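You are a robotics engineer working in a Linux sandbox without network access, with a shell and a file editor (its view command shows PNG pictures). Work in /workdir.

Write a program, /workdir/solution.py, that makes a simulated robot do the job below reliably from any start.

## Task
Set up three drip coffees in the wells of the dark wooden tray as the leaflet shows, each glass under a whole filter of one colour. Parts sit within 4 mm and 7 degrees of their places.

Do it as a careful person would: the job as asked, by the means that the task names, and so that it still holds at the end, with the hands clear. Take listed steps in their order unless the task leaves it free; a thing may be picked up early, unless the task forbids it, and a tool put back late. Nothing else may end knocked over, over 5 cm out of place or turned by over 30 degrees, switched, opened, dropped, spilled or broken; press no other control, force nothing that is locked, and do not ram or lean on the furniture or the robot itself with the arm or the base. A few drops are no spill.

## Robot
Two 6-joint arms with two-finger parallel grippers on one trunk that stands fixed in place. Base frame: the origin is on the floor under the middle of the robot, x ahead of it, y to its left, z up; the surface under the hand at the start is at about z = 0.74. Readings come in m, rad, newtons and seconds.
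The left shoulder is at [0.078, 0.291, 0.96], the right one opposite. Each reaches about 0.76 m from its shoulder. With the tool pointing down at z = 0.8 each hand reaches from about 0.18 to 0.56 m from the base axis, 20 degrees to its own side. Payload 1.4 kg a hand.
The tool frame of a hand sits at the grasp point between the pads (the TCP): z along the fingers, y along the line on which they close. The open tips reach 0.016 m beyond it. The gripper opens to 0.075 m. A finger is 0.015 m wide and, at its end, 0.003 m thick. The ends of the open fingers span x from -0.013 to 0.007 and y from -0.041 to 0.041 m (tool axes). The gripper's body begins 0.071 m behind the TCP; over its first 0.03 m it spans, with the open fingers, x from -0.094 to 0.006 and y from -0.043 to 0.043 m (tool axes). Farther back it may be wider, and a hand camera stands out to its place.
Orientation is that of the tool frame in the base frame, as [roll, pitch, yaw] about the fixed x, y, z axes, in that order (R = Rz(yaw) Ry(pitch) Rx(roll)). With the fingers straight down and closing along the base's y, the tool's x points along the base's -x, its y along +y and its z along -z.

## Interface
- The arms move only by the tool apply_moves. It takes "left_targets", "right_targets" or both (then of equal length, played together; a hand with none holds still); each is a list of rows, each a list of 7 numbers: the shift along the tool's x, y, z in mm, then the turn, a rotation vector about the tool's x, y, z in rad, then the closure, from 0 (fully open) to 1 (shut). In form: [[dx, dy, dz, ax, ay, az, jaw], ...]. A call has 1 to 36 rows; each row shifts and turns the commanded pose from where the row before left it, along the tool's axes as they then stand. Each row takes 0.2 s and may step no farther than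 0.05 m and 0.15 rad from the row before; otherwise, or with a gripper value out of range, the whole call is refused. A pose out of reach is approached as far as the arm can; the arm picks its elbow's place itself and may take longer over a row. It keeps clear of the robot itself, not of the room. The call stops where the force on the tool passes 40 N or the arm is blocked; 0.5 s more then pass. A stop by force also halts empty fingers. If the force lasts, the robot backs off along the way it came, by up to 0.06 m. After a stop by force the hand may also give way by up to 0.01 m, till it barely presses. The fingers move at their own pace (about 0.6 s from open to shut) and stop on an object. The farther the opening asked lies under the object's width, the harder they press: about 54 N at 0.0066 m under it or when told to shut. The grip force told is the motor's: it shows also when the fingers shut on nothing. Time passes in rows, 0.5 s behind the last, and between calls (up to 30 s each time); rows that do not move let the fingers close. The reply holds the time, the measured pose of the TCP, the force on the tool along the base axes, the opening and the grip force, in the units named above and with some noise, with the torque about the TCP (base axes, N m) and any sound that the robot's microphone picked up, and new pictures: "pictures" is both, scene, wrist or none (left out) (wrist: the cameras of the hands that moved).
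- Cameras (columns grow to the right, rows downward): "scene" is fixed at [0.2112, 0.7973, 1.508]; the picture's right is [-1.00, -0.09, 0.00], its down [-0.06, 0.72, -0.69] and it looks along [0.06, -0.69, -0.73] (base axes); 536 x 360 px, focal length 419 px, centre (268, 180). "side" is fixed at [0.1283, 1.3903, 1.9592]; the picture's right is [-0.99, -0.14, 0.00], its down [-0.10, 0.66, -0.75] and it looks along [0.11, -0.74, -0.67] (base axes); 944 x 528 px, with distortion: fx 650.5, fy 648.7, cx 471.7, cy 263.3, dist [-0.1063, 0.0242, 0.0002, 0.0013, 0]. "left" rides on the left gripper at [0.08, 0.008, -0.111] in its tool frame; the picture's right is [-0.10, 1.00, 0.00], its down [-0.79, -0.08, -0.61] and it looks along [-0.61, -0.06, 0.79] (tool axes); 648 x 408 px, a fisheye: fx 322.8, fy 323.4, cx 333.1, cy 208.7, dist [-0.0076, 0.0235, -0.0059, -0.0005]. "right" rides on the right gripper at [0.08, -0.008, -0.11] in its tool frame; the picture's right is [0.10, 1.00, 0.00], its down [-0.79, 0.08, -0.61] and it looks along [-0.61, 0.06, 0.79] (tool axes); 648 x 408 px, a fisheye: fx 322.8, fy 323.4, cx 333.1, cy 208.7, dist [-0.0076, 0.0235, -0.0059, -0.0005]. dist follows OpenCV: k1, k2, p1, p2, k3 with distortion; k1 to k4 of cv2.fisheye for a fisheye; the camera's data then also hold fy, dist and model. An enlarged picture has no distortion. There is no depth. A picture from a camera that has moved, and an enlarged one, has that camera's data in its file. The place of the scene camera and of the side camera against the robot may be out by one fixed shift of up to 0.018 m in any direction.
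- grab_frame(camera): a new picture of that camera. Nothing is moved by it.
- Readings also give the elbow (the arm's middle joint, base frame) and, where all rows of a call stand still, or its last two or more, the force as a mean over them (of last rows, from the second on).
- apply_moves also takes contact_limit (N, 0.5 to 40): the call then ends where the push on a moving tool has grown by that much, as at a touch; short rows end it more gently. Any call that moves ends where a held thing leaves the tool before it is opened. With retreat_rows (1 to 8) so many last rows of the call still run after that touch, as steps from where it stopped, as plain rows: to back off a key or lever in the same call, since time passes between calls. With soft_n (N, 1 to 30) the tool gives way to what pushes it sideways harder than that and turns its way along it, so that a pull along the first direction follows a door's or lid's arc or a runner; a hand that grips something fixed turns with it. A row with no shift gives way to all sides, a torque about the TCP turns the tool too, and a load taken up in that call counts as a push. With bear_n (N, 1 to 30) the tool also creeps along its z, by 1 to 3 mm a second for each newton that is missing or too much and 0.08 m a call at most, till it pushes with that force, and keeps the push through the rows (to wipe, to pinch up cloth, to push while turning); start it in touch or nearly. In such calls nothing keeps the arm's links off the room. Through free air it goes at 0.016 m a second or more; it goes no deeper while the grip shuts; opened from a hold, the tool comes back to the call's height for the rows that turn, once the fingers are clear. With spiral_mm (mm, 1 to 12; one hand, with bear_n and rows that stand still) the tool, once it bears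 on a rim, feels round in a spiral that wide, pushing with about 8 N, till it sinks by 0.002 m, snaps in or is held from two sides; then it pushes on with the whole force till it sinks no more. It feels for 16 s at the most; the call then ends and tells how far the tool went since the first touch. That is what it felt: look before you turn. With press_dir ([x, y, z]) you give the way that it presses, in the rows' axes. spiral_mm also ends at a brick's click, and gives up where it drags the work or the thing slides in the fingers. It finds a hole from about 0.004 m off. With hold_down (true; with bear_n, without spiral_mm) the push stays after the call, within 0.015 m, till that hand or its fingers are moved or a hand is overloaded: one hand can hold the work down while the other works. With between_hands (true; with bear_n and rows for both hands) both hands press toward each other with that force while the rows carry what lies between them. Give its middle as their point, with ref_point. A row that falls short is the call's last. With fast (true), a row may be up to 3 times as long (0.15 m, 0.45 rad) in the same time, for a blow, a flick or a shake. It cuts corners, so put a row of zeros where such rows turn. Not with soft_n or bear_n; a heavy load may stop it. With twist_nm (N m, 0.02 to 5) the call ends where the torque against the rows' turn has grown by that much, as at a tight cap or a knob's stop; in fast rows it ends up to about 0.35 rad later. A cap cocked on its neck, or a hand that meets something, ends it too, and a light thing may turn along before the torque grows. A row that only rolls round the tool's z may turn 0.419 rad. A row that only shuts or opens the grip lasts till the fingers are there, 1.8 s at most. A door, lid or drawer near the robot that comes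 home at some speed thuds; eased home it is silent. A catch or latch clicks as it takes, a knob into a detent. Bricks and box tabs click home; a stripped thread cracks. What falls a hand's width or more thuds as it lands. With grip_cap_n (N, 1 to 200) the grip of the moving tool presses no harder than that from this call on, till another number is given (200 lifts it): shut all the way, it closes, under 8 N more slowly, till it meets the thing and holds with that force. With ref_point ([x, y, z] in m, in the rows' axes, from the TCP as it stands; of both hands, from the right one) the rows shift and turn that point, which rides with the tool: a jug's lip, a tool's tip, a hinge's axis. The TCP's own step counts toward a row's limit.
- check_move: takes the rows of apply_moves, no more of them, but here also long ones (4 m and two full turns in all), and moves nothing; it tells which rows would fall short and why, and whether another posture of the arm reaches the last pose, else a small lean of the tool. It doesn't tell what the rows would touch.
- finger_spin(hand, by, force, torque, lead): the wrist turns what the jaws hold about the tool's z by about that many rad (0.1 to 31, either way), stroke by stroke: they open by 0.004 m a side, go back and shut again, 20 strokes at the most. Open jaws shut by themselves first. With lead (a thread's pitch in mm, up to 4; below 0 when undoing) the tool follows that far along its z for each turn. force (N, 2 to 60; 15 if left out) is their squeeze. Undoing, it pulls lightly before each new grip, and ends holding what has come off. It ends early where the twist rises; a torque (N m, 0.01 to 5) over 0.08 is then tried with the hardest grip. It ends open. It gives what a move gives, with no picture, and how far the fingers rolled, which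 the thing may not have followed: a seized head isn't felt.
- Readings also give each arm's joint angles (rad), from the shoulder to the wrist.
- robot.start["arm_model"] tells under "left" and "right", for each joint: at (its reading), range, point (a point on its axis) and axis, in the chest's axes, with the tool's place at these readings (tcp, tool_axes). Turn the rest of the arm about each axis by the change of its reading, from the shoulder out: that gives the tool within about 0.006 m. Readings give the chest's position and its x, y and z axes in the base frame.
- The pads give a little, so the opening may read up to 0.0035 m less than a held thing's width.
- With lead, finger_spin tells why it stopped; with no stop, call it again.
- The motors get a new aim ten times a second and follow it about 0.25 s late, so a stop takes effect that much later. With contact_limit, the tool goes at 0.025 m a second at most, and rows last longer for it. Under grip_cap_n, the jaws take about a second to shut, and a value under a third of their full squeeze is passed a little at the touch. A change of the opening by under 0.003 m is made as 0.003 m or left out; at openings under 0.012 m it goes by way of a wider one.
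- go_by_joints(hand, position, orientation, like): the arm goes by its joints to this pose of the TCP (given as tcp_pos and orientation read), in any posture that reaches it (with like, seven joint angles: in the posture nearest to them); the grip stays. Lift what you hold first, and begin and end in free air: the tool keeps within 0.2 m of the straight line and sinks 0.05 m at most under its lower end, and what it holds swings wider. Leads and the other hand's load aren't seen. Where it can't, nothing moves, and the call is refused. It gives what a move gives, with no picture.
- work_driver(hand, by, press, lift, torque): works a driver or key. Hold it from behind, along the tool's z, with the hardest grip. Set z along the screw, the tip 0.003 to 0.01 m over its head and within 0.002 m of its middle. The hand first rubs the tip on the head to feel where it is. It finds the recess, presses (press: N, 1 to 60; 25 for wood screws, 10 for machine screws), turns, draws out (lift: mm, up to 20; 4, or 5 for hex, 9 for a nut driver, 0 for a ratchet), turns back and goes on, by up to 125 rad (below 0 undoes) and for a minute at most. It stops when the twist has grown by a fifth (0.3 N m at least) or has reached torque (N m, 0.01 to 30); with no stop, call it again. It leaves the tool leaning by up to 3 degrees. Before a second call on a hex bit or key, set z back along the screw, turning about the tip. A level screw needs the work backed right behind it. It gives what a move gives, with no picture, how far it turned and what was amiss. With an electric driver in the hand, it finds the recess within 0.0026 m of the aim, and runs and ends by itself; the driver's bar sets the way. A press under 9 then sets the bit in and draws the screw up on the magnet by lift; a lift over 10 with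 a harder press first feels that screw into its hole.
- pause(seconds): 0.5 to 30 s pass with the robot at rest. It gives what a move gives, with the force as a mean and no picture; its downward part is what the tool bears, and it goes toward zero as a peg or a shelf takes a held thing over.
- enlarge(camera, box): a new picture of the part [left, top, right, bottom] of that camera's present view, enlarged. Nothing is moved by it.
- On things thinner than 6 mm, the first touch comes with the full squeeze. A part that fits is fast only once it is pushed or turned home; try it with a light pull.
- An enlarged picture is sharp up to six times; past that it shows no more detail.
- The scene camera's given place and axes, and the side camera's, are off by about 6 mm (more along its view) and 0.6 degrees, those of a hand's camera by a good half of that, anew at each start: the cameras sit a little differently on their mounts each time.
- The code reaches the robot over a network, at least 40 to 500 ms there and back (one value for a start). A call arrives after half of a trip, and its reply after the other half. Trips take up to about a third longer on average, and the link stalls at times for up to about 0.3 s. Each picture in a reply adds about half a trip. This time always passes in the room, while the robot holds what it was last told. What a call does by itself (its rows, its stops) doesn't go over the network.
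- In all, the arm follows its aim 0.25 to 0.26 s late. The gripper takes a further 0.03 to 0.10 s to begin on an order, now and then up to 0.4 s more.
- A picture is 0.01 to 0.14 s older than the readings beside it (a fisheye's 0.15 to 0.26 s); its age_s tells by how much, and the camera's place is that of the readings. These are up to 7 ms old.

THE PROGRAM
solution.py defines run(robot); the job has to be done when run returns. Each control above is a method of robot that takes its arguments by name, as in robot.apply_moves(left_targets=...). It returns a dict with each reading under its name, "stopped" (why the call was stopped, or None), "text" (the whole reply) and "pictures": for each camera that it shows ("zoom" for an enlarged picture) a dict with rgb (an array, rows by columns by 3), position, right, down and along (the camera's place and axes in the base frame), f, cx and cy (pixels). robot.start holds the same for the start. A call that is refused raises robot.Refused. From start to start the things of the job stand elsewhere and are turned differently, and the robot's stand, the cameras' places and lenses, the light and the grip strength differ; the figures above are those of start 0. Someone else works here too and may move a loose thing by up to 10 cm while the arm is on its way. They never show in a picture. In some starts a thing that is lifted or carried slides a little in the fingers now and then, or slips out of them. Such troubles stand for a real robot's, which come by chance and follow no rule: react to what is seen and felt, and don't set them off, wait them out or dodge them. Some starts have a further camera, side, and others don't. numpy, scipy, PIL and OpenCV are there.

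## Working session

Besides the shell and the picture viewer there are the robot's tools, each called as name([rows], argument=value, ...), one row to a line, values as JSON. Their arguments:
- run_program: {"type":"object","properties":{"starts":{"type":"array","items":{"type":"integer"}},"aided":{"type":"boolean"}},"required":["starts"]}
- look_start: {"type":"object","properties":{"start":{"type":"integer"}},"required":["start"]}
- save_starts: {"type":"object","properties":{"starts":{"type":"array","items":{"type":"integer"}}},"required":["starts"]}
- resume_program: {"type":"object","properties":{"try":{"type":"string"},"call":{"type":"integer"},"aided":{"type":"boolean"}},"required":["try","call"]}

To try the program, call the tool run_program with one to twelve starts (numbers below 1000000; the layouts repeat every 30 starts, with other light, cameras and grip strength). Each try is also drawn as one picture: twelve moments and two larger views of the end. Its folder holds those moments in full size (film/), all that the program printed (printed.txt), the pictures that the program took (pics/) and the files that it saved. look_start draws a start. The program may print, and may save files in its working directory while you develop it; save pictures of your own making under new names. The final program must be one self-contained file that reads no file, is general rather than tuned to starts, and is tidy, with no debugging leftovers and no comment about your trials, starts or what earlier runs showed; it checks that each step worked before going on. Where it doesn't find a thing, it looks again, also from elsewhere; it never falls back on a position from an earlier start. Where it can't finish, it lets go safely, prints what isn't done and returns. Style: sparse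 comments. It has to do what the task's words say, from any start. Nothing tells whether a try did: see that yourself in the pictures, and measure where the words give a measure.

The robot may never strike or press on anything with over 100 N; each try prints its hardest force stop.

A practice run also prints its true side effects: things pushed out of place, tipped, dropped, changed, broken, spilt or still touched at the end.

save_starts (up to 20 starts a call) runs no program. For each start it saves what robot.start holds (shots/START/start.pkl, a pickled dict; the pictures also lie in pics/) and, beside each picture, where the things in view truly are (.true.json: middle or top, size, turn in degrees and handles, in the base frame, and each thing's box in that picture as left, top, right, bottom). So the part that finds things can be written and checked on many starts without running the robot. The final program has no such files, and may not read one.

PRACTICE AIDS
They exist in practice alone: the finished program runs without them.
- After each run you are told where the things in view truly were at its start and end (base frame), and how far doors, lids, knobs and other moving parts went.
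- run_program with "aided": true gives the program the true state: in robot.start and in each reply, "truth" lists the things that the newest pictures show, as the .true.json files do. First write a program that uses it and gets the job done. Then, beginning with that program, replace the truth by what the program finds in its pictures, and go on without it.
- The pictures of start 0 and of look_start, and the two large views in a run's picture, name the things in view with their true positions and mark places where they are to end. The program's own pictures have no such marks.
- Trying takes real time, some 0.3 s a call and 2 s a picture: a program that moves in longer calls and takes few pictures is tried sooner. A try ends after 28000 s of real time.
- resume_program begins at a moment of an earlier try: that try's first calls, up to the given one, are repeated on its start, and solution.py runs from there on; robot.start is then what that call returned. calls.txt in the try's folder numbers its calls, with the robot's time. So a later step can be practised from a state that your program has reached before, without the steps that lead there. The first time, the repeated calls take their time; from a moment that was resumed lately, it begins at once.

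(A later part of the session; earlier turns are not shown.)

```bash
cd /workdir && cat src/e_world.py src/f_plan.py
```

```text
# ---------------------------------------------------------------- what is where

RAIL = 0.024
MARKS = {"glass": [(29.3, 77), (24.5, 20)], "plate": [(41, 8), (31, 15.4)], "chamber": [(26.5, 56), (29.5, 56)],
         "press": [(24.5, 3)], "lid": [(31, 7)], "tray": [(27.3, 18)]}  # the clearest circles, in mm


class Part:
    def __init__(self, belief, kind, colour):
        self.belief, self.kind, self.colour, self.shape = belief, kind, colour, SHAPES[kind]
        self.index = belief.add(np.zeros(4))
        self.standing = False  # its place is known and no hand holds it
        self.slot = None  # which coffee it has become part of
        self.merit = 0.0  # how clearly it has been seen there
        self.slant = np.eye(3)

    def __str__(self):
        return f"{self.colour} {self.kind}"

    def pose_in(self, x):
        return Pose(x[self.index[:3]], self.slant @ rot(UP * x[self.index[3]]))

    @property
    def pose(self):
        return self.pose_in(self.belief.x)

    def put(self, p, sigma, yaw=0.0, z_sigma=0.0003):
        self.belief.forget(self.index, [*p, yaw], [sigma, sigma, z_sigma, 0.2 * (self.kind == "tray")])
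        self.standing, self.slant = True, np.eye(3)

    def loosen(self, sigma):
        self.belief.P[self.index[:2], self.index[:2]] += sigma ** 2


class World:
    GOOD = 0.5

    def __init__(self, belief):
        self.belief = belief
        self.tray = Part(belief, "tray", "wooden")
        self.parts = [Part(belief, kind, "clear" if kind == "glass" else colour)
                      for kind in KINDS for colour in COLOURS]

    def standing(self):
        return [part for part in [self.tray] + self.parts if part.standing]

    def missing(self):
        return [part for part in [self.tray] + self.parts if not part.standing]

    def start_over(self, arms):
        """Drops all findings, but keeps the arms' errors as first guesses."""
        self.belief.P[:] = 0
        for arm in arms:
            self.belief.P[arm.index, arm.index] = np.r_[arm.STEADY, arm.PASSING] ** 2
            self.belief.x[arm.index[6:]] = 0
        for part in self.standing():
            part.standing = False

    def aim_view(self, view, shot, subject=None, centre=None):
        """Sets the view's camera as now believed, and all that may hide the subject."""
        arm = shot.arm
        tool = arm.tool_at(shot.angles, self.belief.x)
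        view.camera = tool @ arm.mount
        view.blockers = [(Fingers(shot.opening), tool)]
        if arm.load not in (None, subject):
            view.blockers.append((arm.load.shape, tool @ arm.grip))
        if centre is not None:
            sight = unit(centre - view.camera.p)
            for part in self.standing():
                pose = part.pose
                miss = np.linalg.norm(np.cross(pose.p - view.camera.p, sight))
                if part is not subject and miss < part.shape.radius + subject.shape.radius + 0.06:
                    view.blockers.append((part.shape, pose))

    def misfit(self, shot, part, seen):
        arm = shot.arm
        return (lambda x: arm.tool_at(shot.angles, x) @ arm.mount @ seen - part.pose_in(x)), np.r_[arm.index, part.index]

    def track(self, view, shot, part, slack=(0.001, 0.02)):
        """Fits a part about where it is believed to be."""
        pose = part.pose
        self.aim_view(view, shot, part, pose.p)
        _, H = self.belief.slope(*self.misfit(shot, part, view.camera.inv() @ pose), self.belief.x)
        fit = view.fit(part.shape, pose, H @ self.belief.P @ H.T + spread(np.repeat(slack, 3)))
        if fit is None or fit.share < 0.2 or fit.quality < self.GOOD:
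            return None
        return fit

    def absorb(self, view, shot, part, fit, limit=30):
        sight = fit.pose.p - view.camera.p
        doubt = 0.002 + 0.25 * np.linalg.norm(sight) / (view.f * part.shape.radius)
        floor = block_diag(np.outer(sight, sight) * doubt ** 2 + spread([0.0002] * 3), spread([0.004 + doubt] * 3))
        noise = 1.5 ** 2 * np.eye(6) + fit.grasp @ floor @ fit.grasp.T
        return self.belief.update(*self.misfit(shot, part, view.camera.inv() @ fit.pose), fit.grasp, noise, limit)

    def in_sight(self, view, shot, part):
        """What share of a part's outline the view should show."""
        pose = part.pose
        self.aim_view(view, shot)
        reach = np.linalg.norm(pose.p - view.camera.p)
        if view.f / reach < 600 or not view.framed(pose.p, -view.f * part.shape.radius / reach):
            return 0.0
        self.aim_view(view, shot, part, pose.p)
        return view.outline(part.shape, pose)[3]

    def digest(self, shot, search=False, skip=None):
        """Takes in a picture; gives its view and the things that it confirms."""
        shot.arm.arrive(shot.angles)
        view = View(shot.picture, None)
        self.aim_view(view, shot)
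        confirmed, doubted = [], []
        for part in sorted(self.standing(), key=lambda part: np.linalg.norm(part.pose.p - view.camera.p)):
            share = self.in_sight(view, shot, part) if part is not skip else 0.0
            if share > 0.25:
                fit = self.track(view, shot, part)
                alike = fit and (part.slot is not None or part is self.tray or share < 0.6
                                 or colour_of(view, part.kind, fit.pose) == part.colour)
                if alike and self.absorb(view, shot, part, fit):
                    confirmed.append(part)
                    part.merit = max(part.merit, fit.quality * fit.share)
                elif share > 0.7:
                    doubted.append(part)
        for part in doubted:
            part.merit = 0.0
        if search:
            self.search(view, shot, confirmed)
        self.aim_view(view, shot)
        return view, confirmed

    def guesses(self, view, shot):
        """What each circle in the picture could be, as (kind, pose, prior)."""
        self.aim_view(view, shot)
        eye, level = view.camera.p, TABLE + 0.02
        arm = shot.arm
        _, H = self.belief.slope(lambda x: arm.tool_at(shot.angles, x) @ arm.mount - view.camera, arm.index,
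                                 self.belief.x)
        turn = (H @ self.belief.P @ H.T)[3:, 3:]
        for centre, radius in view.circles(level):
            row = np.r_[UP, np.cross(centre - eye, UP)] @ H
            slack = 0.012 + 2.5 * np.sqrt(row @ self.belief.P @ row)
            for kind, marks in MARKS.items():
                for r, z in np.array(marks) * MM:
                    p = eye + (centre - eye) * r / radius - UP * z
                    if -slack < p[2] - TABLE < slack + RAIL * (kind != "tray"):
                        sight = (p - eye) * 0.03
                        prior = block_diag(np.outer(sight, sight) + spread([0.0015] * 3), turn + spread([0.02] * 3))
                        yield kind, upright(p), prior

    def search(self, view, shot, confirmed):
        """Looks all over a picture for the things that it has not confirmed."""
        found, wells = [], []
        for kind, guess, prior in self.guesses(view, shot):
            if kind == "tray":
                wells.append((guess, prior))
            elif not self.covered(view, guess.p + UP * SHAPES[kind].height / 2, confirmed):
                fit = colour_of(view, kind, guess) and view.fit(SHAPES[kind], guess, prior)
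                colour = fit and colour_of(view, kind, fit.pose)
                if colour and fit.share > 0.6 and fit.quality > self.GOOD + 0.05:
                    found.append((kind, colour, fit))
        for well, prior in wells if self.tray not in confirmed else ():
            for other, _ in wells:
                step = other.p - well.p
                if abs(flat(step) / Tray.pitch - 1) < 0.12 and abs(step[1]) > abs(step[0]):
                    guess = upright(well.p, np.arctan2(step[1], step[0]) % np.pi)
                    fit = view.fit(self.tray.shape, guess, prior + spread([0] * 5, 0.03))
                    if fit and fit.share > 0.55 and fit.quality > self.GOOD + 0.1:
                        found.append(("tray", self.tray.colour, fit))
        camera = view.camera
        for kind, colour, fit in sorted(found, key=lambda entry: -entry[2].quality):
            self.aim_view(view, shot)
            fit.pose = view.camera @ camera.inv() @ fit.pose
            if kind == "tray" or not self.covered(view, fit.pose.p + UP * SHAPES[kind].height / 2, confirmed):
                part = self.identify(kind, colour, fit, confirmed)
                if part and self.settle(view, shot, part, fit):
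                    confirmed.append(part)

    @staticmethod
    def covered(view, point, parts):
        return any(part.kind != "tray" and np.linalg.norm(np.cross(
            part.pose.p + UP * part.shape.height / 2 - view.camera.p, unit(point - view.camera.p))) < 0.022
            for part in parts)

    def identify(self, kind, colour, fit, confirmed):
        """Which thing a new sighting is: one that stood about there, or one that is not where it was."""
        alike = [part for part in [self.tray] + self.parts if (part.kind, part.colour) == (kind, colour)
                 and part.slot is None and part not in confirmed]
        alike.sort(key=lambda part: flat(part.pose.p - fit.pose.p))
        near = [part for part in alike if part.standing and flat(part.pose.p - fit.pose.p) < 0.04]
        lost = [part for part in alike if not part.standing or part.merit == 0]
        weak = [part for part in alike if part.merit + 0.1 < fit.quality * fit.share]
        return next(iter(near + lost + weak), None)

    def settle(self, view, shot, part, fit):
        """Stands a part where it was seen, on what bears it there."""
        before = self.belief.x.copy(), self.belief.P.copy(), part.standing
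        levels = [RAIL, 0.0] if part.kind == "plate" else [0.0]
        if part is not self.tray and self.tray.standing:
            if (np.abs(self.tray.pose.into(fit.pose.p)[:2]) < Tray.half).all():
                levels = [Tray.height]
        for level in levels:
            part.put([*fit.pose.p[:2], TABLE + level], 0.1, np.arctan2(fit.pose.R[1, 0], fit.pose.R[0, 0]))
            if self.absorb(view, shot, part, fit, 20):
                part.merit = fit.quality * fit.share
                return True
        self.belief.x, self.belief.P, part.standing = before
        return False


# ---------------------------------------------------------------- where a hand fits

@dataclass
class Handling:
    """Heights are over the part's own foot."""
    opening: float  # to go over it
    width: float  # as read while it is held
    tips: float  # height of the fingertips
    touch: float  # where the pads bear, over the fingertips
    seat: float  # over the foot of what it rests on
    depth: float  # how far it sinks into that


HANDLING = {kind: Handling(*np.array(sizes) * MM) for kind, sizes in {
    "glass": (75, 59, 57, 14, 12, 6),
    "plate": (75, 62, 10.5, 3.5, 72, 6),
    "chamber": (75, 56.5, 36, 13, 7.6, 8),
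    "press": (36, 11, 21, 7, 22, 34),
    "lid": (38, 14, 15, 7, 49.8, 6)}.items()}
TILTS = np.array([0.1, 0.2, 0.3, 0.4, 0.5, 0.6, 0.7, 0.8, 0.9, 1.0])
TURNS = np.linspace(-1.4, 1.4, 15)
HOVER = 0.035


def grasp_at(kind, p, heading, tilt):
    """The tool's place and axes that put the part's axis through the middle of the pads."""
    handling, R = HANDLING[kind], tool_rot(heading, tilt)
    end, h = 10.6 * MM, handling.touch
    far = np.minimum(h / np.tan(tilt), end * np.cos(tilt) + (h - end * np.sin(tilt)) * np.tan(0.72 - tilt))
    middle = (far - h * np.tan(tilt)) / 2
    corner = p + UP * handling.tips - np.cross(R[..., 1], UP) * np.asarray(middle)[..., None]
    return corner - R @ (np.array([6.5, 0, 16]) * MM), R


def hand_points(opening):
    """Points on the fingers, and on the rest of the hand, in the tool frame."""
    gap = opening / 2 / MM
    fingers = [(x, side * y, z) for z, thick in ((16, 3), (2, 5.5), (-12, 8), (-30, 16)) for side in (1, -1)
               for x in (7, 0.45 * z - 6, 0.9 * z - 19) for y in (gap, gap + thick)]
    rest = [(x, side * y, -52) for x in (7, -25, -60, -94) for y in (gap, gap + 24) for side in (1, -1)]
    rest += [(x, y, z) for x in (7, -44, -94) for y in (-45, 0, 45) for z in (-71, -101)]
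    rest += [(x, y, z) for x, z in ((40, -125), (72, -125), (86, -142), (102, -129), (89, -111)) for y in (-20, 0, 20)]
    rest += [(x, y, z) for x in (-9, -130) for y in (-32, 0, 32) for z in (-136, -170, -205, -240)]
    return np.array(fingers) * MM, np.array(rest) * MM


def clearance(points, posts):
    """The least distance of each set of points from the posts (x, y, radius, top) and the robot's stand."""
    aside = np.hypot(points[..., :1] - posts[:, 0], points[..., 1:2] - posts[:, 1]) - posts[:, 2]
    above = points[..., 2:] - posts[:, 3]
    apart = np.where((aside > 0) & (above > 0), np.hypot(aside, above), np.maximum(aside, above))
    stand = np.max([points[..., 0] - 0.155, np.abs(points[..., 1]) - 0.39, points[..., 2] - 0.9], axis=0)
    return np.minimum(apart.min(-1, initial=1.0), stand).min(-1)


def post(kind, p):
    return [*p[:2], SHAPES[kind].radius, p[2] + SHAPES[kind].height]


def site_costs(arm, kind, p, opening, posts, backed):
    """How awkward it is to hold a part at p, for each tilt and turn; and the headings of the turns."""
    headings = arm.chain.swing(p) + TURNS
    tcp, R = grasp_at(kind, p, headings[None], TILTS[:, None])
    cost = 0.4 * TURNS ** 2 + 0 * tcp[..., 0]
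    for rise, least in ((0.0, 0.002), (HOVER + HANDLING[kind].depth * (p[2] > TABLE + 0.05), 0.0)):
        angles, spare = arm.solve(tcp + UP * rise, R)
        free = (angles > arm.chain.low + 0.06).all(-1) & (angles < arm.chain.high - 0.06).all(-1)
        cost += np.where(free & (spare > least), np.maximum(1 - spare / 0.02, 0) ** 2, np.inf)
    ok = np.isfinite(cost)
    fingers, rest = (tcp[ok][:, None] + points @ R[ok].transpose(0, 2, 1) for points in hand_points(opening))
    beside = posts[(flat(posts - np.r_[p, 0]) > 0.015) & (posts[:, 3] > p[2] + 0.006)]
    room = np.min([clearance(fingers, beside), clearance(rest, posts), rest[..., 2].min(-1) - TABLE], axis=0)
    if backed:  # the leaflet may rise just behind it
        behind = p[0] + SHAPES[kind].radius + 0.025 + 0.25 * (rest[..., 2] - TABLE)
        room = np.minimum(room, (behind - rest[..., 0]).min(-1))
    cost[ok] += np.where(room > 0.003, 4 * np.maximum(1 - room / 0.022, 0) ** 2, np.inf)
    return cost, headings


@dataclass
class Move:
    cost: float
    part: Part = None
    arm: Arm = None
    tilt: float = 0.0
    pick: float = 0.0  # headings
    place: float = 0.0
    slot: int = None  # the coffee that it goes to, or else
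    spot: np.ndarray = None  # a place on the table


class Planner:
    FAIR = 4.0

    def __init__(self, world, arms):
        self.world, self.arms = world, arms
        self.stacks = [[], [], []]
        footprints = [part.pose.out(ring(0.012, 0, 8)[0]) for part in world.standing()]
        self.ground = ConvexHull(np.vstack(footprints)[:, :2]).equations
        plates = np.array([part.pose.p for part in world.standing() if part.pose.p[2] > TABLE + RAIL - 0.002])
        along = unit(plates[plates[:, 0].argmax()] - plates[plates[:, 0].argmin()]) if len(plates) else None
        self.rail = [[*(p + along * step)[:2], 0.024, TABLE + RAIL]
                     for p in plates for step in np.linspace(-0.06, 0.06, 5)]

    def seat(self, slot, kind):
        """Where the foot of this part of a coffee belongs."""
        level = KINDS.index(kind)
        below = level - 1 - (kind == "lid")
        if level == 0:
            base = self.world.tray.pose.out(np.array([(1 - slot) * Tray.pitch, 0, 0]))
        elif below < len(self.stacks[slot]):
            base = self.stacks[slot][below].pose.p
        else:
            base = self.seat(slot, KINDS[below])
        return base + UP * HANDLING[kind].seat

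    def posts(self, without=None, built=0, loose=True):
        """All that stands about; `built` adds so many layers of the coffees ahead of time."""
        tray = self.world.tray.pose
        posts = [[*tray.out(np.array([x, y, 0]))[:2], 0.036, TABLE + Tray.height]
                 for x in np.linspace(-0.155, 0.155, 7) for y in (-0.028, 0.028)] + self.rail
        posts += [post(kind, self.seat(slot, kind)) for slot in range(3) for kind in KINDS[:built]]
        posts += [post(part.kind, part.pose.p) for part in self.world.parts if part.standing and part is not without
                  and (part.slot is not None or loose and KINDS.index(part.kind) >= built - 1)]
        return np.array(posts)

    def costs(self, arm, kind, p, posts, picking):
        """The least cost for each tilt, and the heading that has it."""
        handling = HANDLING[kind]
        backed = p[0] > self.world.tray.pose.p[0] + 0.08 and p[2] < TABLE + 0.01
        opening = handling.opening if picking else min(handling.width + 0.012, Arm.WIDEST)
        cost, headings = site_costs(arm, kind, p, opening, posts, backed)
        fine = not picking and p[2] > TABLE + 0.005
        bias = (TILTS - 0.3) ** 2 * (12 if fine else 3)
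        return cost.min(1) + np.where(fine & (TILTS > 0.75), np.inf, bias), headings[cost.argmin(1)]

    def between(self, part, start, end, posts, **goal):
        best = Move(np.inf)
        for arm in self.arms:
            if max(flat(start - arm.chain.base), flat(end - arm.chain.base)) < 0.76:
                pick, picks = self.costs(arm, part.kind, start, posts, True)
                place, places = self.costs(arm, part.kind, end, posts, False)
                k = np.argmin(pick + place)
                if pick[k] + place[k] < best.cost:
                    best = Move(pick[k] + place[k], part, arm, TILTS[k], picks[k], places[k], **goal)
        return best

    def direct(self, part, slot):
        return self.between(part, part.pose.p, self.seat(slot, part.kind), self.posts(part), slot=slot)

    def aside(self, part, slot):
        """A move to a free spot of the table from where the part can reach its coffee when its turn comes."""
        now, later = self.posts(part), self.posts(part, KINDS.index(part.kind) + 1)
        start, seat, tray = part.pose.p, self.seat(slot, part.kind), self.world.tray.pose.p
        spots = np.array([(x, y, TABLE) for x in np.arange(0.24, tray[0] + 0.08, 0.015)
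                          for y in np.arange(-0.55, 0.55, 0.015)])
        spots = spots[(spots[:, :2] @ self.ground[:, :2].T + self.ground[:, 2] < 0).all(1)]
        room = clearance(spots[:, None] - UP, np.vstack([now, post(part.kind, start)])) - part.shape.radius
        cramped = 4 * np.maximum(1 - room / 0.04, 0) ** 2
        order = np.argsort(cramped + flat(spots - start) + 2 * flat(spots - seat))
        best, tried = Move(np.inf), []
        for k in order[room[order] > 0.012]:
            if len(tried) < 40 and all(flat(spots[k] - other) > 0.035 for other in tried):
                tried.append(spots[k])
                move = self.between(part, start, spots[k], now, spot=spots[k])
                move.cost += cramped[k]
                if move.cost < best.cost:
                    move.cost += self.between(part, spots[k], seat, later).cost
                    best = min(best, move, key=lambda move: move.cost)
        return best

    def slots_for(self, part):
        if part.kind != "glass":
            return [COLOURS.index(part.colour)]
        return [slot for slot in range(3) if not self.stacks[slot]]

    def pick_cost(self, part, posts):
        return min(self.costs(arm, part.kind, part.pose.p, posts, True)[0].min() for arm in self.arms)

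    def choose(self, tasks):
        """The next move for these (part, slot) pairs; it first saves any part that would be walled in."""
        move = min((self.direct(*task) for task in tasks), key=lambda move: move.cost)
        if move.cost > self.FAIR:
            relay = min((self.aside(*task) for task in tasks), key=lambda move: move.cost)
            if relay.cost + 1.5 < move.cost:
                return relay
        if move.part is None:
            return move
        fixed = self.posts(loose=False)
        after = np.vstack([fixed, post(move.part.kind, self.seat(move.slot, move.part.kind))])
        for part in self.world.parts:
            if part.standing and part.slot is None and part is not move.part:
                cost = self.pick_cost(part, after)
                if cost > self.FAIR and cost > self.pick_cost(part, fixed) + 1.5:
                    rescue = self.aside(part, self.slots_for(part)[0])
                    if rescue.cost < cost + 2:
                        return rescue
        return move
```

```bash
cd /workdir && cat src/g_job.py dev/harness.py dev/x_desc.py
```

```text
# ---------------------------------------------------------------- the job

SURVEY = [(0.9, 0.36, 0.1), (0.35, 0.26, -0.25), (0.0, 0.36, 0.1), (0.25, 0.45, 0.45), (-0.45, 0.45, 0.45),
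          (-0.9, 0.37, 0.1), (-0.7, 0.27, -0.25)]  # outward swing, radius and tilt


def levelled(axis):
    """The least turn that stands this axis upright."""
    return rot(unit(np.cross(axis, UP)) * lean(axis))


class Job:
    def __init__(self, robot):
        self.robot, self.belief = robot, Belief()
        self.arms = [Arm(robot, name, self.belief) for name in ("left", "right")]
        self.world, self.planner = World(self.belief), None

    # -- getting about

    @staticmethod
    def perch(arm, swing, radius, tilt, z=1.0):
        heading = arm.side * swing
        return Pose(np.r_[arm.chain.base[:2] + radius * rot(UP * heading)[:2, 0], z], tool_rot(heading, tilt))

    @staticmethod
    def within_reach(arm, tool):
        out = rot(UP * arm.chain.swing(tool.p))[:, 0]
        tool = Pose(tool.p + out * max(0.15 - flat(tool.p - arm.chain.base), 0), tool.R)
        for _ in range(6):
            tool = Pose(tool.p - out * max(0.002 - arm.solve(tool.p, tool.R)[1], 0), tool.R)
        return tool

    def route(self, arm, start, goal, height):
        """Up, across at this height, and down."""
        turns = [rot(-UP * arm.chain.swing(end.p)) @ end.R for end in (start, goal)]
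        turn = rotvec(turns[1] @ turns[0].T)
        path = [start.raised(z - start.p[2]) for z in np.arange(start.p[2] + 0.02, height, 0.02)]
        count = int(max(flat(goal.p - start.p) / 0.025, np.linalg.norm(turn) / 0.1)) + 1
        for share in np.linspace(0, 1, count + 1):
            p = np.r_[(start.p + share * (goal.p - start.p))[:2], height]
            path.append(Pose(p, rot(UP * arm.chain.swing(p)) @ rot(share * turn) @ turns[0]))
        path += [goal.raised(z - goal.p[2]) for z in np.arange(goal.p[2], height, 0.02)[::-1]]
        return [self.within_reach(arm, tool) for tool in path]

    def travel(self, arm, goal):
        """Goes to a pose in free air, no higher than it takes to clear all things."""
        for other in self.arms:
            if other is not arm:
                self.park(other)
        start = arm.tool
        points = np.vstack(hand_points(arm.opening))
        if arm.load:
            points = np.vstack([points, arm.grip.out(ring(arm.load.shape.radius, 0, 12)[0])])
        posts = self.planner.posts() if self.planner else np.array([[0.4, 0, 1, TABLE + 0.15]])
        lowest = max(start.p[2], goal.p[2])
        for height in lowest + np.arange(0, max(1.03 - lowest, 0.01), 0.015):
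            path = self.route(arm, start, goal, height)
            room = clearance(np.array([tool.out(points) for tool in path]), posts)
            leeway = np.array([min(np.linalg.norm(tool.p - end.p) for end in (start, goal)) for tool in path])
            if (room > np.minimum(0.024, 0.5 * leeway - 0.01)).all():
                break
        arm.follow(path)

    def park(self, arm):
        if not arm.parked:
            arm.parked = True
            others = [other.parked for other in self.arms]
            for other in self.arms:
                other.parked = True
            try:
                self.travel(arm, self.perch(arm, *SURVEY[0]))
            finally:
                for other, parked in zip(self.arms, others):
                    other.parked = parked and other is not arm
            if arm.adrift:
                arm.anchor()
            arm.parked = True

    # -- finding things

    def survey(self):
        shots = []
        for arm in self.arms:
            self.park(arm)
        for arm in self.arms:
            calibrated = False
            for stop in SURVEY:
                self.travel(arm, self.perch(arm, *stop))
                calibrated = calibrated or arm.calibrate()
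                shots.append(arm.shoot())
                self.world.digest(shots[-1], search=True)
            if not calibrated:
                raise Trouble(f"the {arm.name} camera does not make out its fingers")
        self.world.start_over(self.arms)
        for shot in shots:
            self.world.digest(shot, search=True)
        self.hunt(self.world.missing())
        if not self.world.tray.standing:
            raise Trouble("the tray is not to be found")
        self.planner = Planner(self.world, self.arms)

    def vantage(self, arm, spot, turn=0.0):
        reach = flat(spot - arm.chain.base)
        tilt = np.interp(reach, [0.15, 0.4, 0.7], [-0.3, 0.1, 0.5])
        heading = arm.chain.swing(spot) + turn
        back = rot(UP * heading)[:, 0] * (0.02 + 0.3 * tilt)
        return Pose(np.r_[(spot - back)[:2], 0.97], tool_rot(heading, tilt))

    def hunt(self, parts, spot=None):
        """Looks for these things, first about a spot and then all over the table."""
        grid = [np.array([x, y, TABLE]) for x in (0.27, 0.48, 0.68) for y in np.linspace(-0.5, 0.5, 5)]
        looks = [(p, 0.0) for p in grid]
        if spot is not None:
            looks = [(spot, turn) for turn in (0.0, 0.7, -0.7)] + sorted(looks, key=lambda look: flat(look[0] - spot))
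        for p, turn in looks:
            if all(part.standing for part in parts):
                return
            arm = min(self.arms, key=lambda arm: flat(p - arm.chain.base) + 0.05 * arm.parked)
            self.travel(arm, self.vantage(arm, p, turn))
            self.world.digest(arm.shoot(), search=True)

    def close_look(self, arm, part, p, skip=None):
        """Takes in a near picture of what the hand holds and of a part's place."""
        around = [arm.tool.into(p + ring(part.shape.radius + 0.018, z, 12)[0]) for z in (-0.02, part.shape.height)]
        if arm.load:
            around += [arm.grip.out(ring(part.shape.radius + 0.008, z, 12)[0]) for z in (0, part.shape.height)]
        shot = arm.shoot(np.vstack(around))
        if arm.load:
            self.check_grip(shot)
        return (shot, *self.world.digest(shot, skip=skip))

    # -- handling

    def holds(self, arm):
        return abs(arm.opening - HANDLING[arm.load.kind].width) < 0.005

    def check_grip(self, shot):
        """Measures how the part sits in the fingers."""
        arm = shot.arm
        if not self.holds(arm):
            raise Trouble(f"the {arm.load} has left the fingers")
        view = View(shot.picture, None)
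        self.world.aim_view(view, shot, arm.load, (arm.tool @ arm.grip).p)
        about = np.eye(6)
        about[:3, 3:] = -skew(arm.tool.R @ arm.grip.p)
        for shift, turn in ((0.0015, 0.03), (0.005, 0.15), (0.008, 0.3)):
            fit = view.fit(arm.load.shape, arm.tool @ arm.grip, about @ spread([shift] * 3, [turn] * 3) @ about.T)
            if fit and fit.quality > World.GOOD and fit.share > 0.2:
                arm.grip = arm.tool.inv() @ fit.pose
                return True
        return False

    def lower(self, arm, goal, point, height, leeway):
        """Brings a point of the tool frame to this height over its goal, sinking only while it is in line."""
        target, level, stuck = goal.out(point), None, 0
        for _ in range(70):
            tool = arm.tool
            off = tool.out(point) - target
            left = off[2] - height
            in_line = flat(off) < leeway(off[2]) * (1 + 0.1 * stuck)
            if in_line and left < 0.0008:
                return True
            stuck = stuck + 1 if level is not None and off[2] > level - 0.0005 else 0
            if stuck == 0:
                level = off[2]
            if stuck > 12:
                return False
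            sink = min(left, 0.0015 + 0.25 * left, 4 * leeway(off[2])) if in_line or left < 0 else 0.0
            turn = rotvec(goal.R @ tool.R.T)
            R = rot(turn * np.clip(np.linalg.norm(turn) / 0.03, 0.3, 1)) @ tool.R
            arm.nudge(Pose(target + UP * (off[2] - sink) - R @ point, R))
        return False

    def pick(self, move):
        """Takes hold of the part; False if things are not where the plan has them."""
        arm, part, handling = move.arm, move.part, HANDLING[move.part.kind]
        top = part.shape.height - handling.tips

        def goal():
            p = part.pose.out(UP * (handling.tips + handling.touch)) - UP * (handling.tips + handling.touch)
            return Pose(*grasp_at(part.kind, p, move.pick, move.tilt))

        arm.open_to(handling.opening)
        planned = {thing: thing.pose.p for thing in self.world.standing()}
        self.travel(arm, goal().raised(top + HOVER))
        part.loosen(0.002)
        _, confirmed = self.world.digest(arm.shoot(), search=True)
        if any(flat(thing.pose.p - p) > 0.012 for thing, p in planned.items()):
            return False
        for height in (top + 0.015, top * 0.5 + 0.008):
            arm.straight(self.within_reach(arm, goal().raised(height)))
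            part.loosen(0.001)
            if part not in self.close_look(arm, part, part.pose.p)[2]:
                arm.straight(self.within_reach(arm, goal().raised(top + HOVER)))
                self.lose(part)
                return False
        if not self.lower(arm, goal(), np.zeros(3), 0.0, lambda height: 0.001 + 0.1 * max(height, 0)):
            raise Trouble(f"the fingers do not get down to the {part}")
        arm.open_to(0.0, grip_cap_n=20)
        arm.load, arm.grip = part, arm.tool.inv() @ part.pose
        arm.grip.p[1] -= (arm.grip.out(UP * (handling.tips + handling.touch)))[1]
        self.take_out(part)
        if not self.holds(arm):
            raise Trouble(f"the fingers have missed the {part}")
        arm.straight(self.within_reach(arm, arm.tool.raised(0.02 + handling.depth * (part.pose.p[2] > TABLE + 0.05))))
        if not self.check_grip(arm.shoot(arm.grip.out(np.vstack(
                [ring(part.shape.radius + 0.012, z, 12)[0] for z in (0, part.shape.height)])))):
            print(f"The {part} is hard to make out in the fingers.")
        return True

    def take_out(self, part):
        if part.slot is not None:
            self.planner.stacks[part.slot].remove(part)
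        part.standing, part.slot = False, None

    def lose(self, part):
        spot = part.pose.p
        self.take_out(part)
        self.hunt([part], spot)

    def place(self, move):
        arm, part, handling = move.arm, move.part, HANDLING[move.part.kind]
        on_table = move.slot is None
        depth = 0.0 if on_table else handling.depth
        below = [] if on_table else [self.world.tray] + self.planner.stacks[move.slot]

        def seat():
            return move.spot if on_table else self.planner.seat(move.slot, part.kind)

        def goal():
            R = tool_rot(move.place, move.tilt)
            R = levelled(R @ arm.grip.R[:, 2]) @ R
            return Pose(seat() - R @ arm.grip.p, R)

        def leeway(height):
            return 0.003 if on_table else 0.0007 + 0.15 * max(height - depth - 0.002, 0) + 0.0007 * (height < depth - 0.002)

        self.travel(arm, goal().raised(depth + HOVER))
        for thing in below[-2:]:
            thing.loosen(0.001)
        self.close_look(arm, part, seat())
        arm.straight(self.within_reach(arm, goal().raised(depth + 0.018)))
        self.close_look(arm, part, seat())
        self.lower(arm, goal(), arm.grip.p, depth + 0.006, leeway)
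        self.close_look(arm, part, seat())
        self.lower(arm, goal(), arm.grip.p, 0.0, leeway)
        self.let_go(arm, seat())
        shot, view, _ = self.close_look(arm, part, seat(), skip=part)
        fit = self.world.track(view, shot, part, (0.002, 0.08))
        if fit:
            self.world.absorb(view, shot, part, fit)
        if not on_table:
            part.slot = move.slot
            self.planner.stacks[move.slot].append(part)

    def let_go(self, arm, p):
        part, handling = arm.load, HANDLING[arm.load.kind]
        arm.open_to(handling.width + 0.013)
        part.put(p, 0.002)
        arm.load = None
        arm.straight(self.within_reach(arm, arm.tool.raised(part.shape.height - handling.tips + 0.025)), 0.008)

    def build(self):
        for kind in KINDS:
            for _ in range(12):
                tasks = [(part, slot) for part in self.world.parts if part.kind == kind and part.slot is None
                         and part.standing for slot in self.planner.slots_for(part)
                         if len(self.planner.stacks[slot]) == KINDS.index(kind)]
                move = self.planner.choose(tasks) if tasks else None
                if move is None or move.part is None:
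                    break
                if self.pick(move):
                    self.place(move)


def run(robot):
    job = Job(robot)
    try:
        job.survey()
        job.build()
    except Trouble as trouble:
        print("Stopped:", trouble)
    for arm in job.arms:
        job.park(arm)


# ---- dev harness (not part of the program)
import pickle, time, traceback
LOG=open('log.txt','w',buffering=1); SHOTS=[]; TR={}; ROWS=[]
np.set_printoptions(precision=1,suppress=True,linewidth=200,floatmode='fixed')
def log(*a): print('%4d %5.0f'%(Spy.n,Spy.t),*a,file=LOG)
class Spy:
    n=0; t=0; truth=[]
    def __init__(s,r): s.r=r; s.start=r.start; s.Refused=r.Refused
    def __getattr__(s,k):
        def f(**a):
            rep=getattr(s.r,k)(**a); Spy.n+=1; Spy.t=rep.get('time_s',Spy.t); Spy.last=rep
            if k=='enlarge': Spy.truth=rep.get('truth') or []
            if rep.get('stopped'): log('STOPPED',rep['stopped'])
            for l in rep['text'].split('\n'):
                if 'sound' in l.lower() or 'hear' in l.lower(): log('SOUND',l)
            return rep
        return f
def true_of(part,p):
    c=[t for t in Spy.truth if t['name'].split()[-1]==part.kind and t['name'].split()[0] in('coffee',part.colour)]
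    if not c: return None
    t=min(c,key=lambda t:flat(np.array(t['centre'])-p)); return np.array([*t['centre'][:2],t['foot_top_z'][0]]),t['tilt']
def wrap(cls,name,before=None,after=None):
    f=getattr(cls,name)
    def g(*a,**k):
        n=Spy.n
        if before: before(*a,**k)
        r=f(*a,**k)
        if after: g.calls=Spy.n-n; after(r,g.calls,*a,**k)
        return r
    setattr(cls,name,g)
def a_digest(r,n,W,shot,search=False,skip=None):
    view,conf=r; arm=shot.arm
    SHOTS.append(dict(n=getattr(shot,'n',Spy.n),pic={k:v for k,v in shot.picture.items() if k!='rgb'},cam=(view.camera.p,view.camera.R),mount=(arm.mount.p,arm.mount.R),op=shot.opening,hand=arm.name,angles=shot.angles,search=search,
        parts=[(p.kind,p.colour,p.pose.p,p.pose.R,p in conf,p.slot) for p in W.standing()],load=arm.load and (arm.load.kind,arm.load.colour,arm.grip.p,arm.grip.R),truth=Spy.truth))
    log('  look',len(SHOTS)-1,arm.name[0],'f%d'%view.f,' '.join(p.colour[0]+p.kind[:2] for p in conf))
wrap(World,'digest',after=a_digest)
def a_track(r,n,W,view,shot,part,slack=None):
    if slack or np.linalg.norm(part.pose.p-view.camera.p)<.24 and Job.on: log('     fit',part.colour[0]+part.kind[:2],r and 'q%.2f s%.2f d%s lean%.1f'%(r.quality,r.share,(r.pose.p-part.pose.p)*1e3,np.degrees(lean(r.pose.R[:,2]))))
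Job.on=False
wrap(World,'track',after=a_track)
def b_pick(J,m): Job.on=True; log('PICK',m.part,m.arm.name,'tilt %.1f cost %.1f'%(m.tilt,m.cost),'slot',m.slot,'spot',m.spot)
wrap(Job,'pick',before=b_pick,after=lambda r,n,J,m:log(' picked',r,'open %.1f'%(m.arm.opening*1e3)))
wrap(Job,'lower',after=lambda r,n,J,arm,goal,point,h,lee:log('  lower',r,n,'off',(arm.tool.out(point)-goal.out(point))*1e3,'turn',np.degrees(rotvec(arm.tool.R@goal.R.T))))
def a_grip(r,n,J,shot):
    arm=shot.arm; w=arm.tool@arm.grip; log('     grip',r,arm.grip.p*1e3,'lean %.1f'%np.degrees(lean(w.R[:,2])),'axis',np.degrees(arm.grip.R[:2,2]))
wrap(Job,'check_grip',after=a_grip)
def a_place(r,n,J,m):
    t=true_of(m.part,m.part.pose.p); s=''
    if t and m.slot is not None:
        st=J.planner.stacks[m.slot]; lv=KINDS.index(m.part.kind)
        if lv: b=st[lv-1-(lv==4)]; u=true_of(b,b.pose.p); s='true rel %s est rel %s'%(u and (t[0]-u[0])*1e3,(m.part.pose.p-b.pose.p)*1e3)
    log(' placed',m.part,'truth',t and (t[0]*1e3,t[1]),s)
wrap(Job,'place',after=a_place)
wrap(Arm,'shoot',after=lambda r,n,a,around=None:setattr(r,'n',Spy.n))
wrap(Arm,'calibrate',after=lambda r,n,a:log('calibrate',a.name,r,a.mount.p*1e3))
wrap(Arm,'nudge',after=lambda r,n,a,t:ROWS.append((Spy.n,a.name,a.chain.angles(a.aim),a.angles,a.angles_for(t),a.tool-t,Spy.last[a.name+'_wrist_force'])))
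def a_survey(r,n,J):
    for a in J.arms: e=J.belief.x[a.index]; log(a.name,'dq',np.degrees(e[:6]),'tool',e[6:9]*1e3,np.degrees(e[9:12]),'base',e[12:15]*1e3)
    log('missing',*J.world.missing())
wrap(Job,'survey',after=a_survey)
_run=run
def run(robot):
    t=time.time()
    try: _run(Spy(robot))
    except Exception: log(traceback.format_exc()); print('CRASH',traceback.format_exc()[-400:])
    pickle.dump((SHOTS,ROWS),open('shots.pkl','wb')); print('calls',Spy.n,'sim',Spy.t,'real %.0f'%(time.time()-t))

import pickle
def jac(arm,point):
    t0=arm.tool; x=arm.belief.x; c=[]
    for j in range(6):
        t=arm.tool_at(arm.angles+1e-5*np.eye(6)[j],x); c.append(np.r_[t.out(point)-t0.out(point),rotvec(t.R@t0.R.T)]/1e-5)
    return np.array(c).T
def nudgeA(arm,tool,point):
    error, lag = arm.angles_for(tool) - arm.angles, arm.chain.angles(arm.aim) - arm.angles
    turning = (np.abs(error) > 0.003) & (lag * np.sign(error) < 0.2 * arm.FRICTION)
    lag = np.where(turning, 0.2 * arm.FRICTION * np.sign(error), lag)
    arm.send([arm.angles + np.clip(lag, -.06, .06) + 0.85 * error], 0.005)
def nudgeI(arm,tool,point):
    d=tool.out(point)-arm.tool.out(point); r=rotvec(tool.R@arm.tool.R.T); r=r*(np.linalg.norm(r)>.008)
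    aim=arm.aim; R=rot(.5*r)@aim.R
    arm.send([arm.chain.angles(Pose(aim.out(point)+.85*d-R@point,R))],.005)
def mk(jump,stiff,ang):
    def f(arm,tool,point):
        J=jac(arm,point); e=np.r_[tool.out(point)-arm.tool.out(point),rotvec(tool.R@arm.tool.R.T)]
        W=1/np.array([.0005,.0005,.001,ang,ang,ang]); lag=arm.chain.angles(arm.aim)-arm.angles
        damp=np.full(6,1/.03)
        for k in range(2):
            A=J*W[:,None]; dq=np.linalg.solve(A.T@A+np.diag(damp**2),A.T@(W*e))
            back=dq*arm.way<0
            damp=np.where(back,np.array([.3,1,.3,.3,.3,.3])*stiff,damp)
        rev=(dq*arm.way<0)&(np.abs(dq)>.0015)
        lag=lag+rev*np.sign(dq)*jump*F2; arm.way=np.where(rev,np.sign(dq),arm.way)
        arm.send([arm.angles+np.clip(lag,-.06,.06)+.85*dq],.005)
    return f
F2=2*np.radians([.25,.9,.25,.4,.4,.4])
V={'A':nudgeA,'I':nudgeI,'B':mk(.6,300,.008),'C':mk(.6,0.1,.003),'D':mk(.3,300,.008)}
def run(robot):
    J=Job(robot); out=[]; rng=np.random.default_rng(int(abs(robot.start['left_tcp_pos'][0])*1e4))
    for a in J.arms: J.park(a)
    point=np.array([.012,0,.05])
    for a in J.arms:
      for spare,tilt in ((.012,.6),(.03,.4),(.06,.4),(.12,.3),(.2,.3)):
        h=-a.side*rng.uniform(.1,.7); R=tool_rot(h,tilt); o=rot(UP*h)[:,0]; p=np.r_[a.chain.base[:2],.92]+o*.4
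        for i in range(20): p=p+o*(a.solve(p,R)[1]-spare)
        for name in rng.permutation(list(V)):
            goal=Pose(p,R); J.travel(a,goal.raised(.04).moved(np.r_[rng.normal(size=2)*.003,0,0,0,0]))
            q=a.angles; a.straight(goal.raised(.022)); a.way=np.where(a.angles>q,1,-1); tr=[]
            def nudge(t): V[name](a,t,point); tr.append((a.tool.out(point)-goal.out(point),a.tool.out(point)-t.out(point),np.linalg.norm(rotvec(a.tool.R@R.T)),a.chain.angles(a.aim)-a.angles,a.angles))
            a.nudge=nudge; depth=.006
            ok=J.lower(a,goal,point,0.,lambda height:0.0007 + 0.15 * max(height - depth - 0.002, 0) + 0.0007 * (height < depth - 0.002))
            out.append((name,spare,ok,tr))
    pickle.dump(out,open('desc.pkl','wb'))
```

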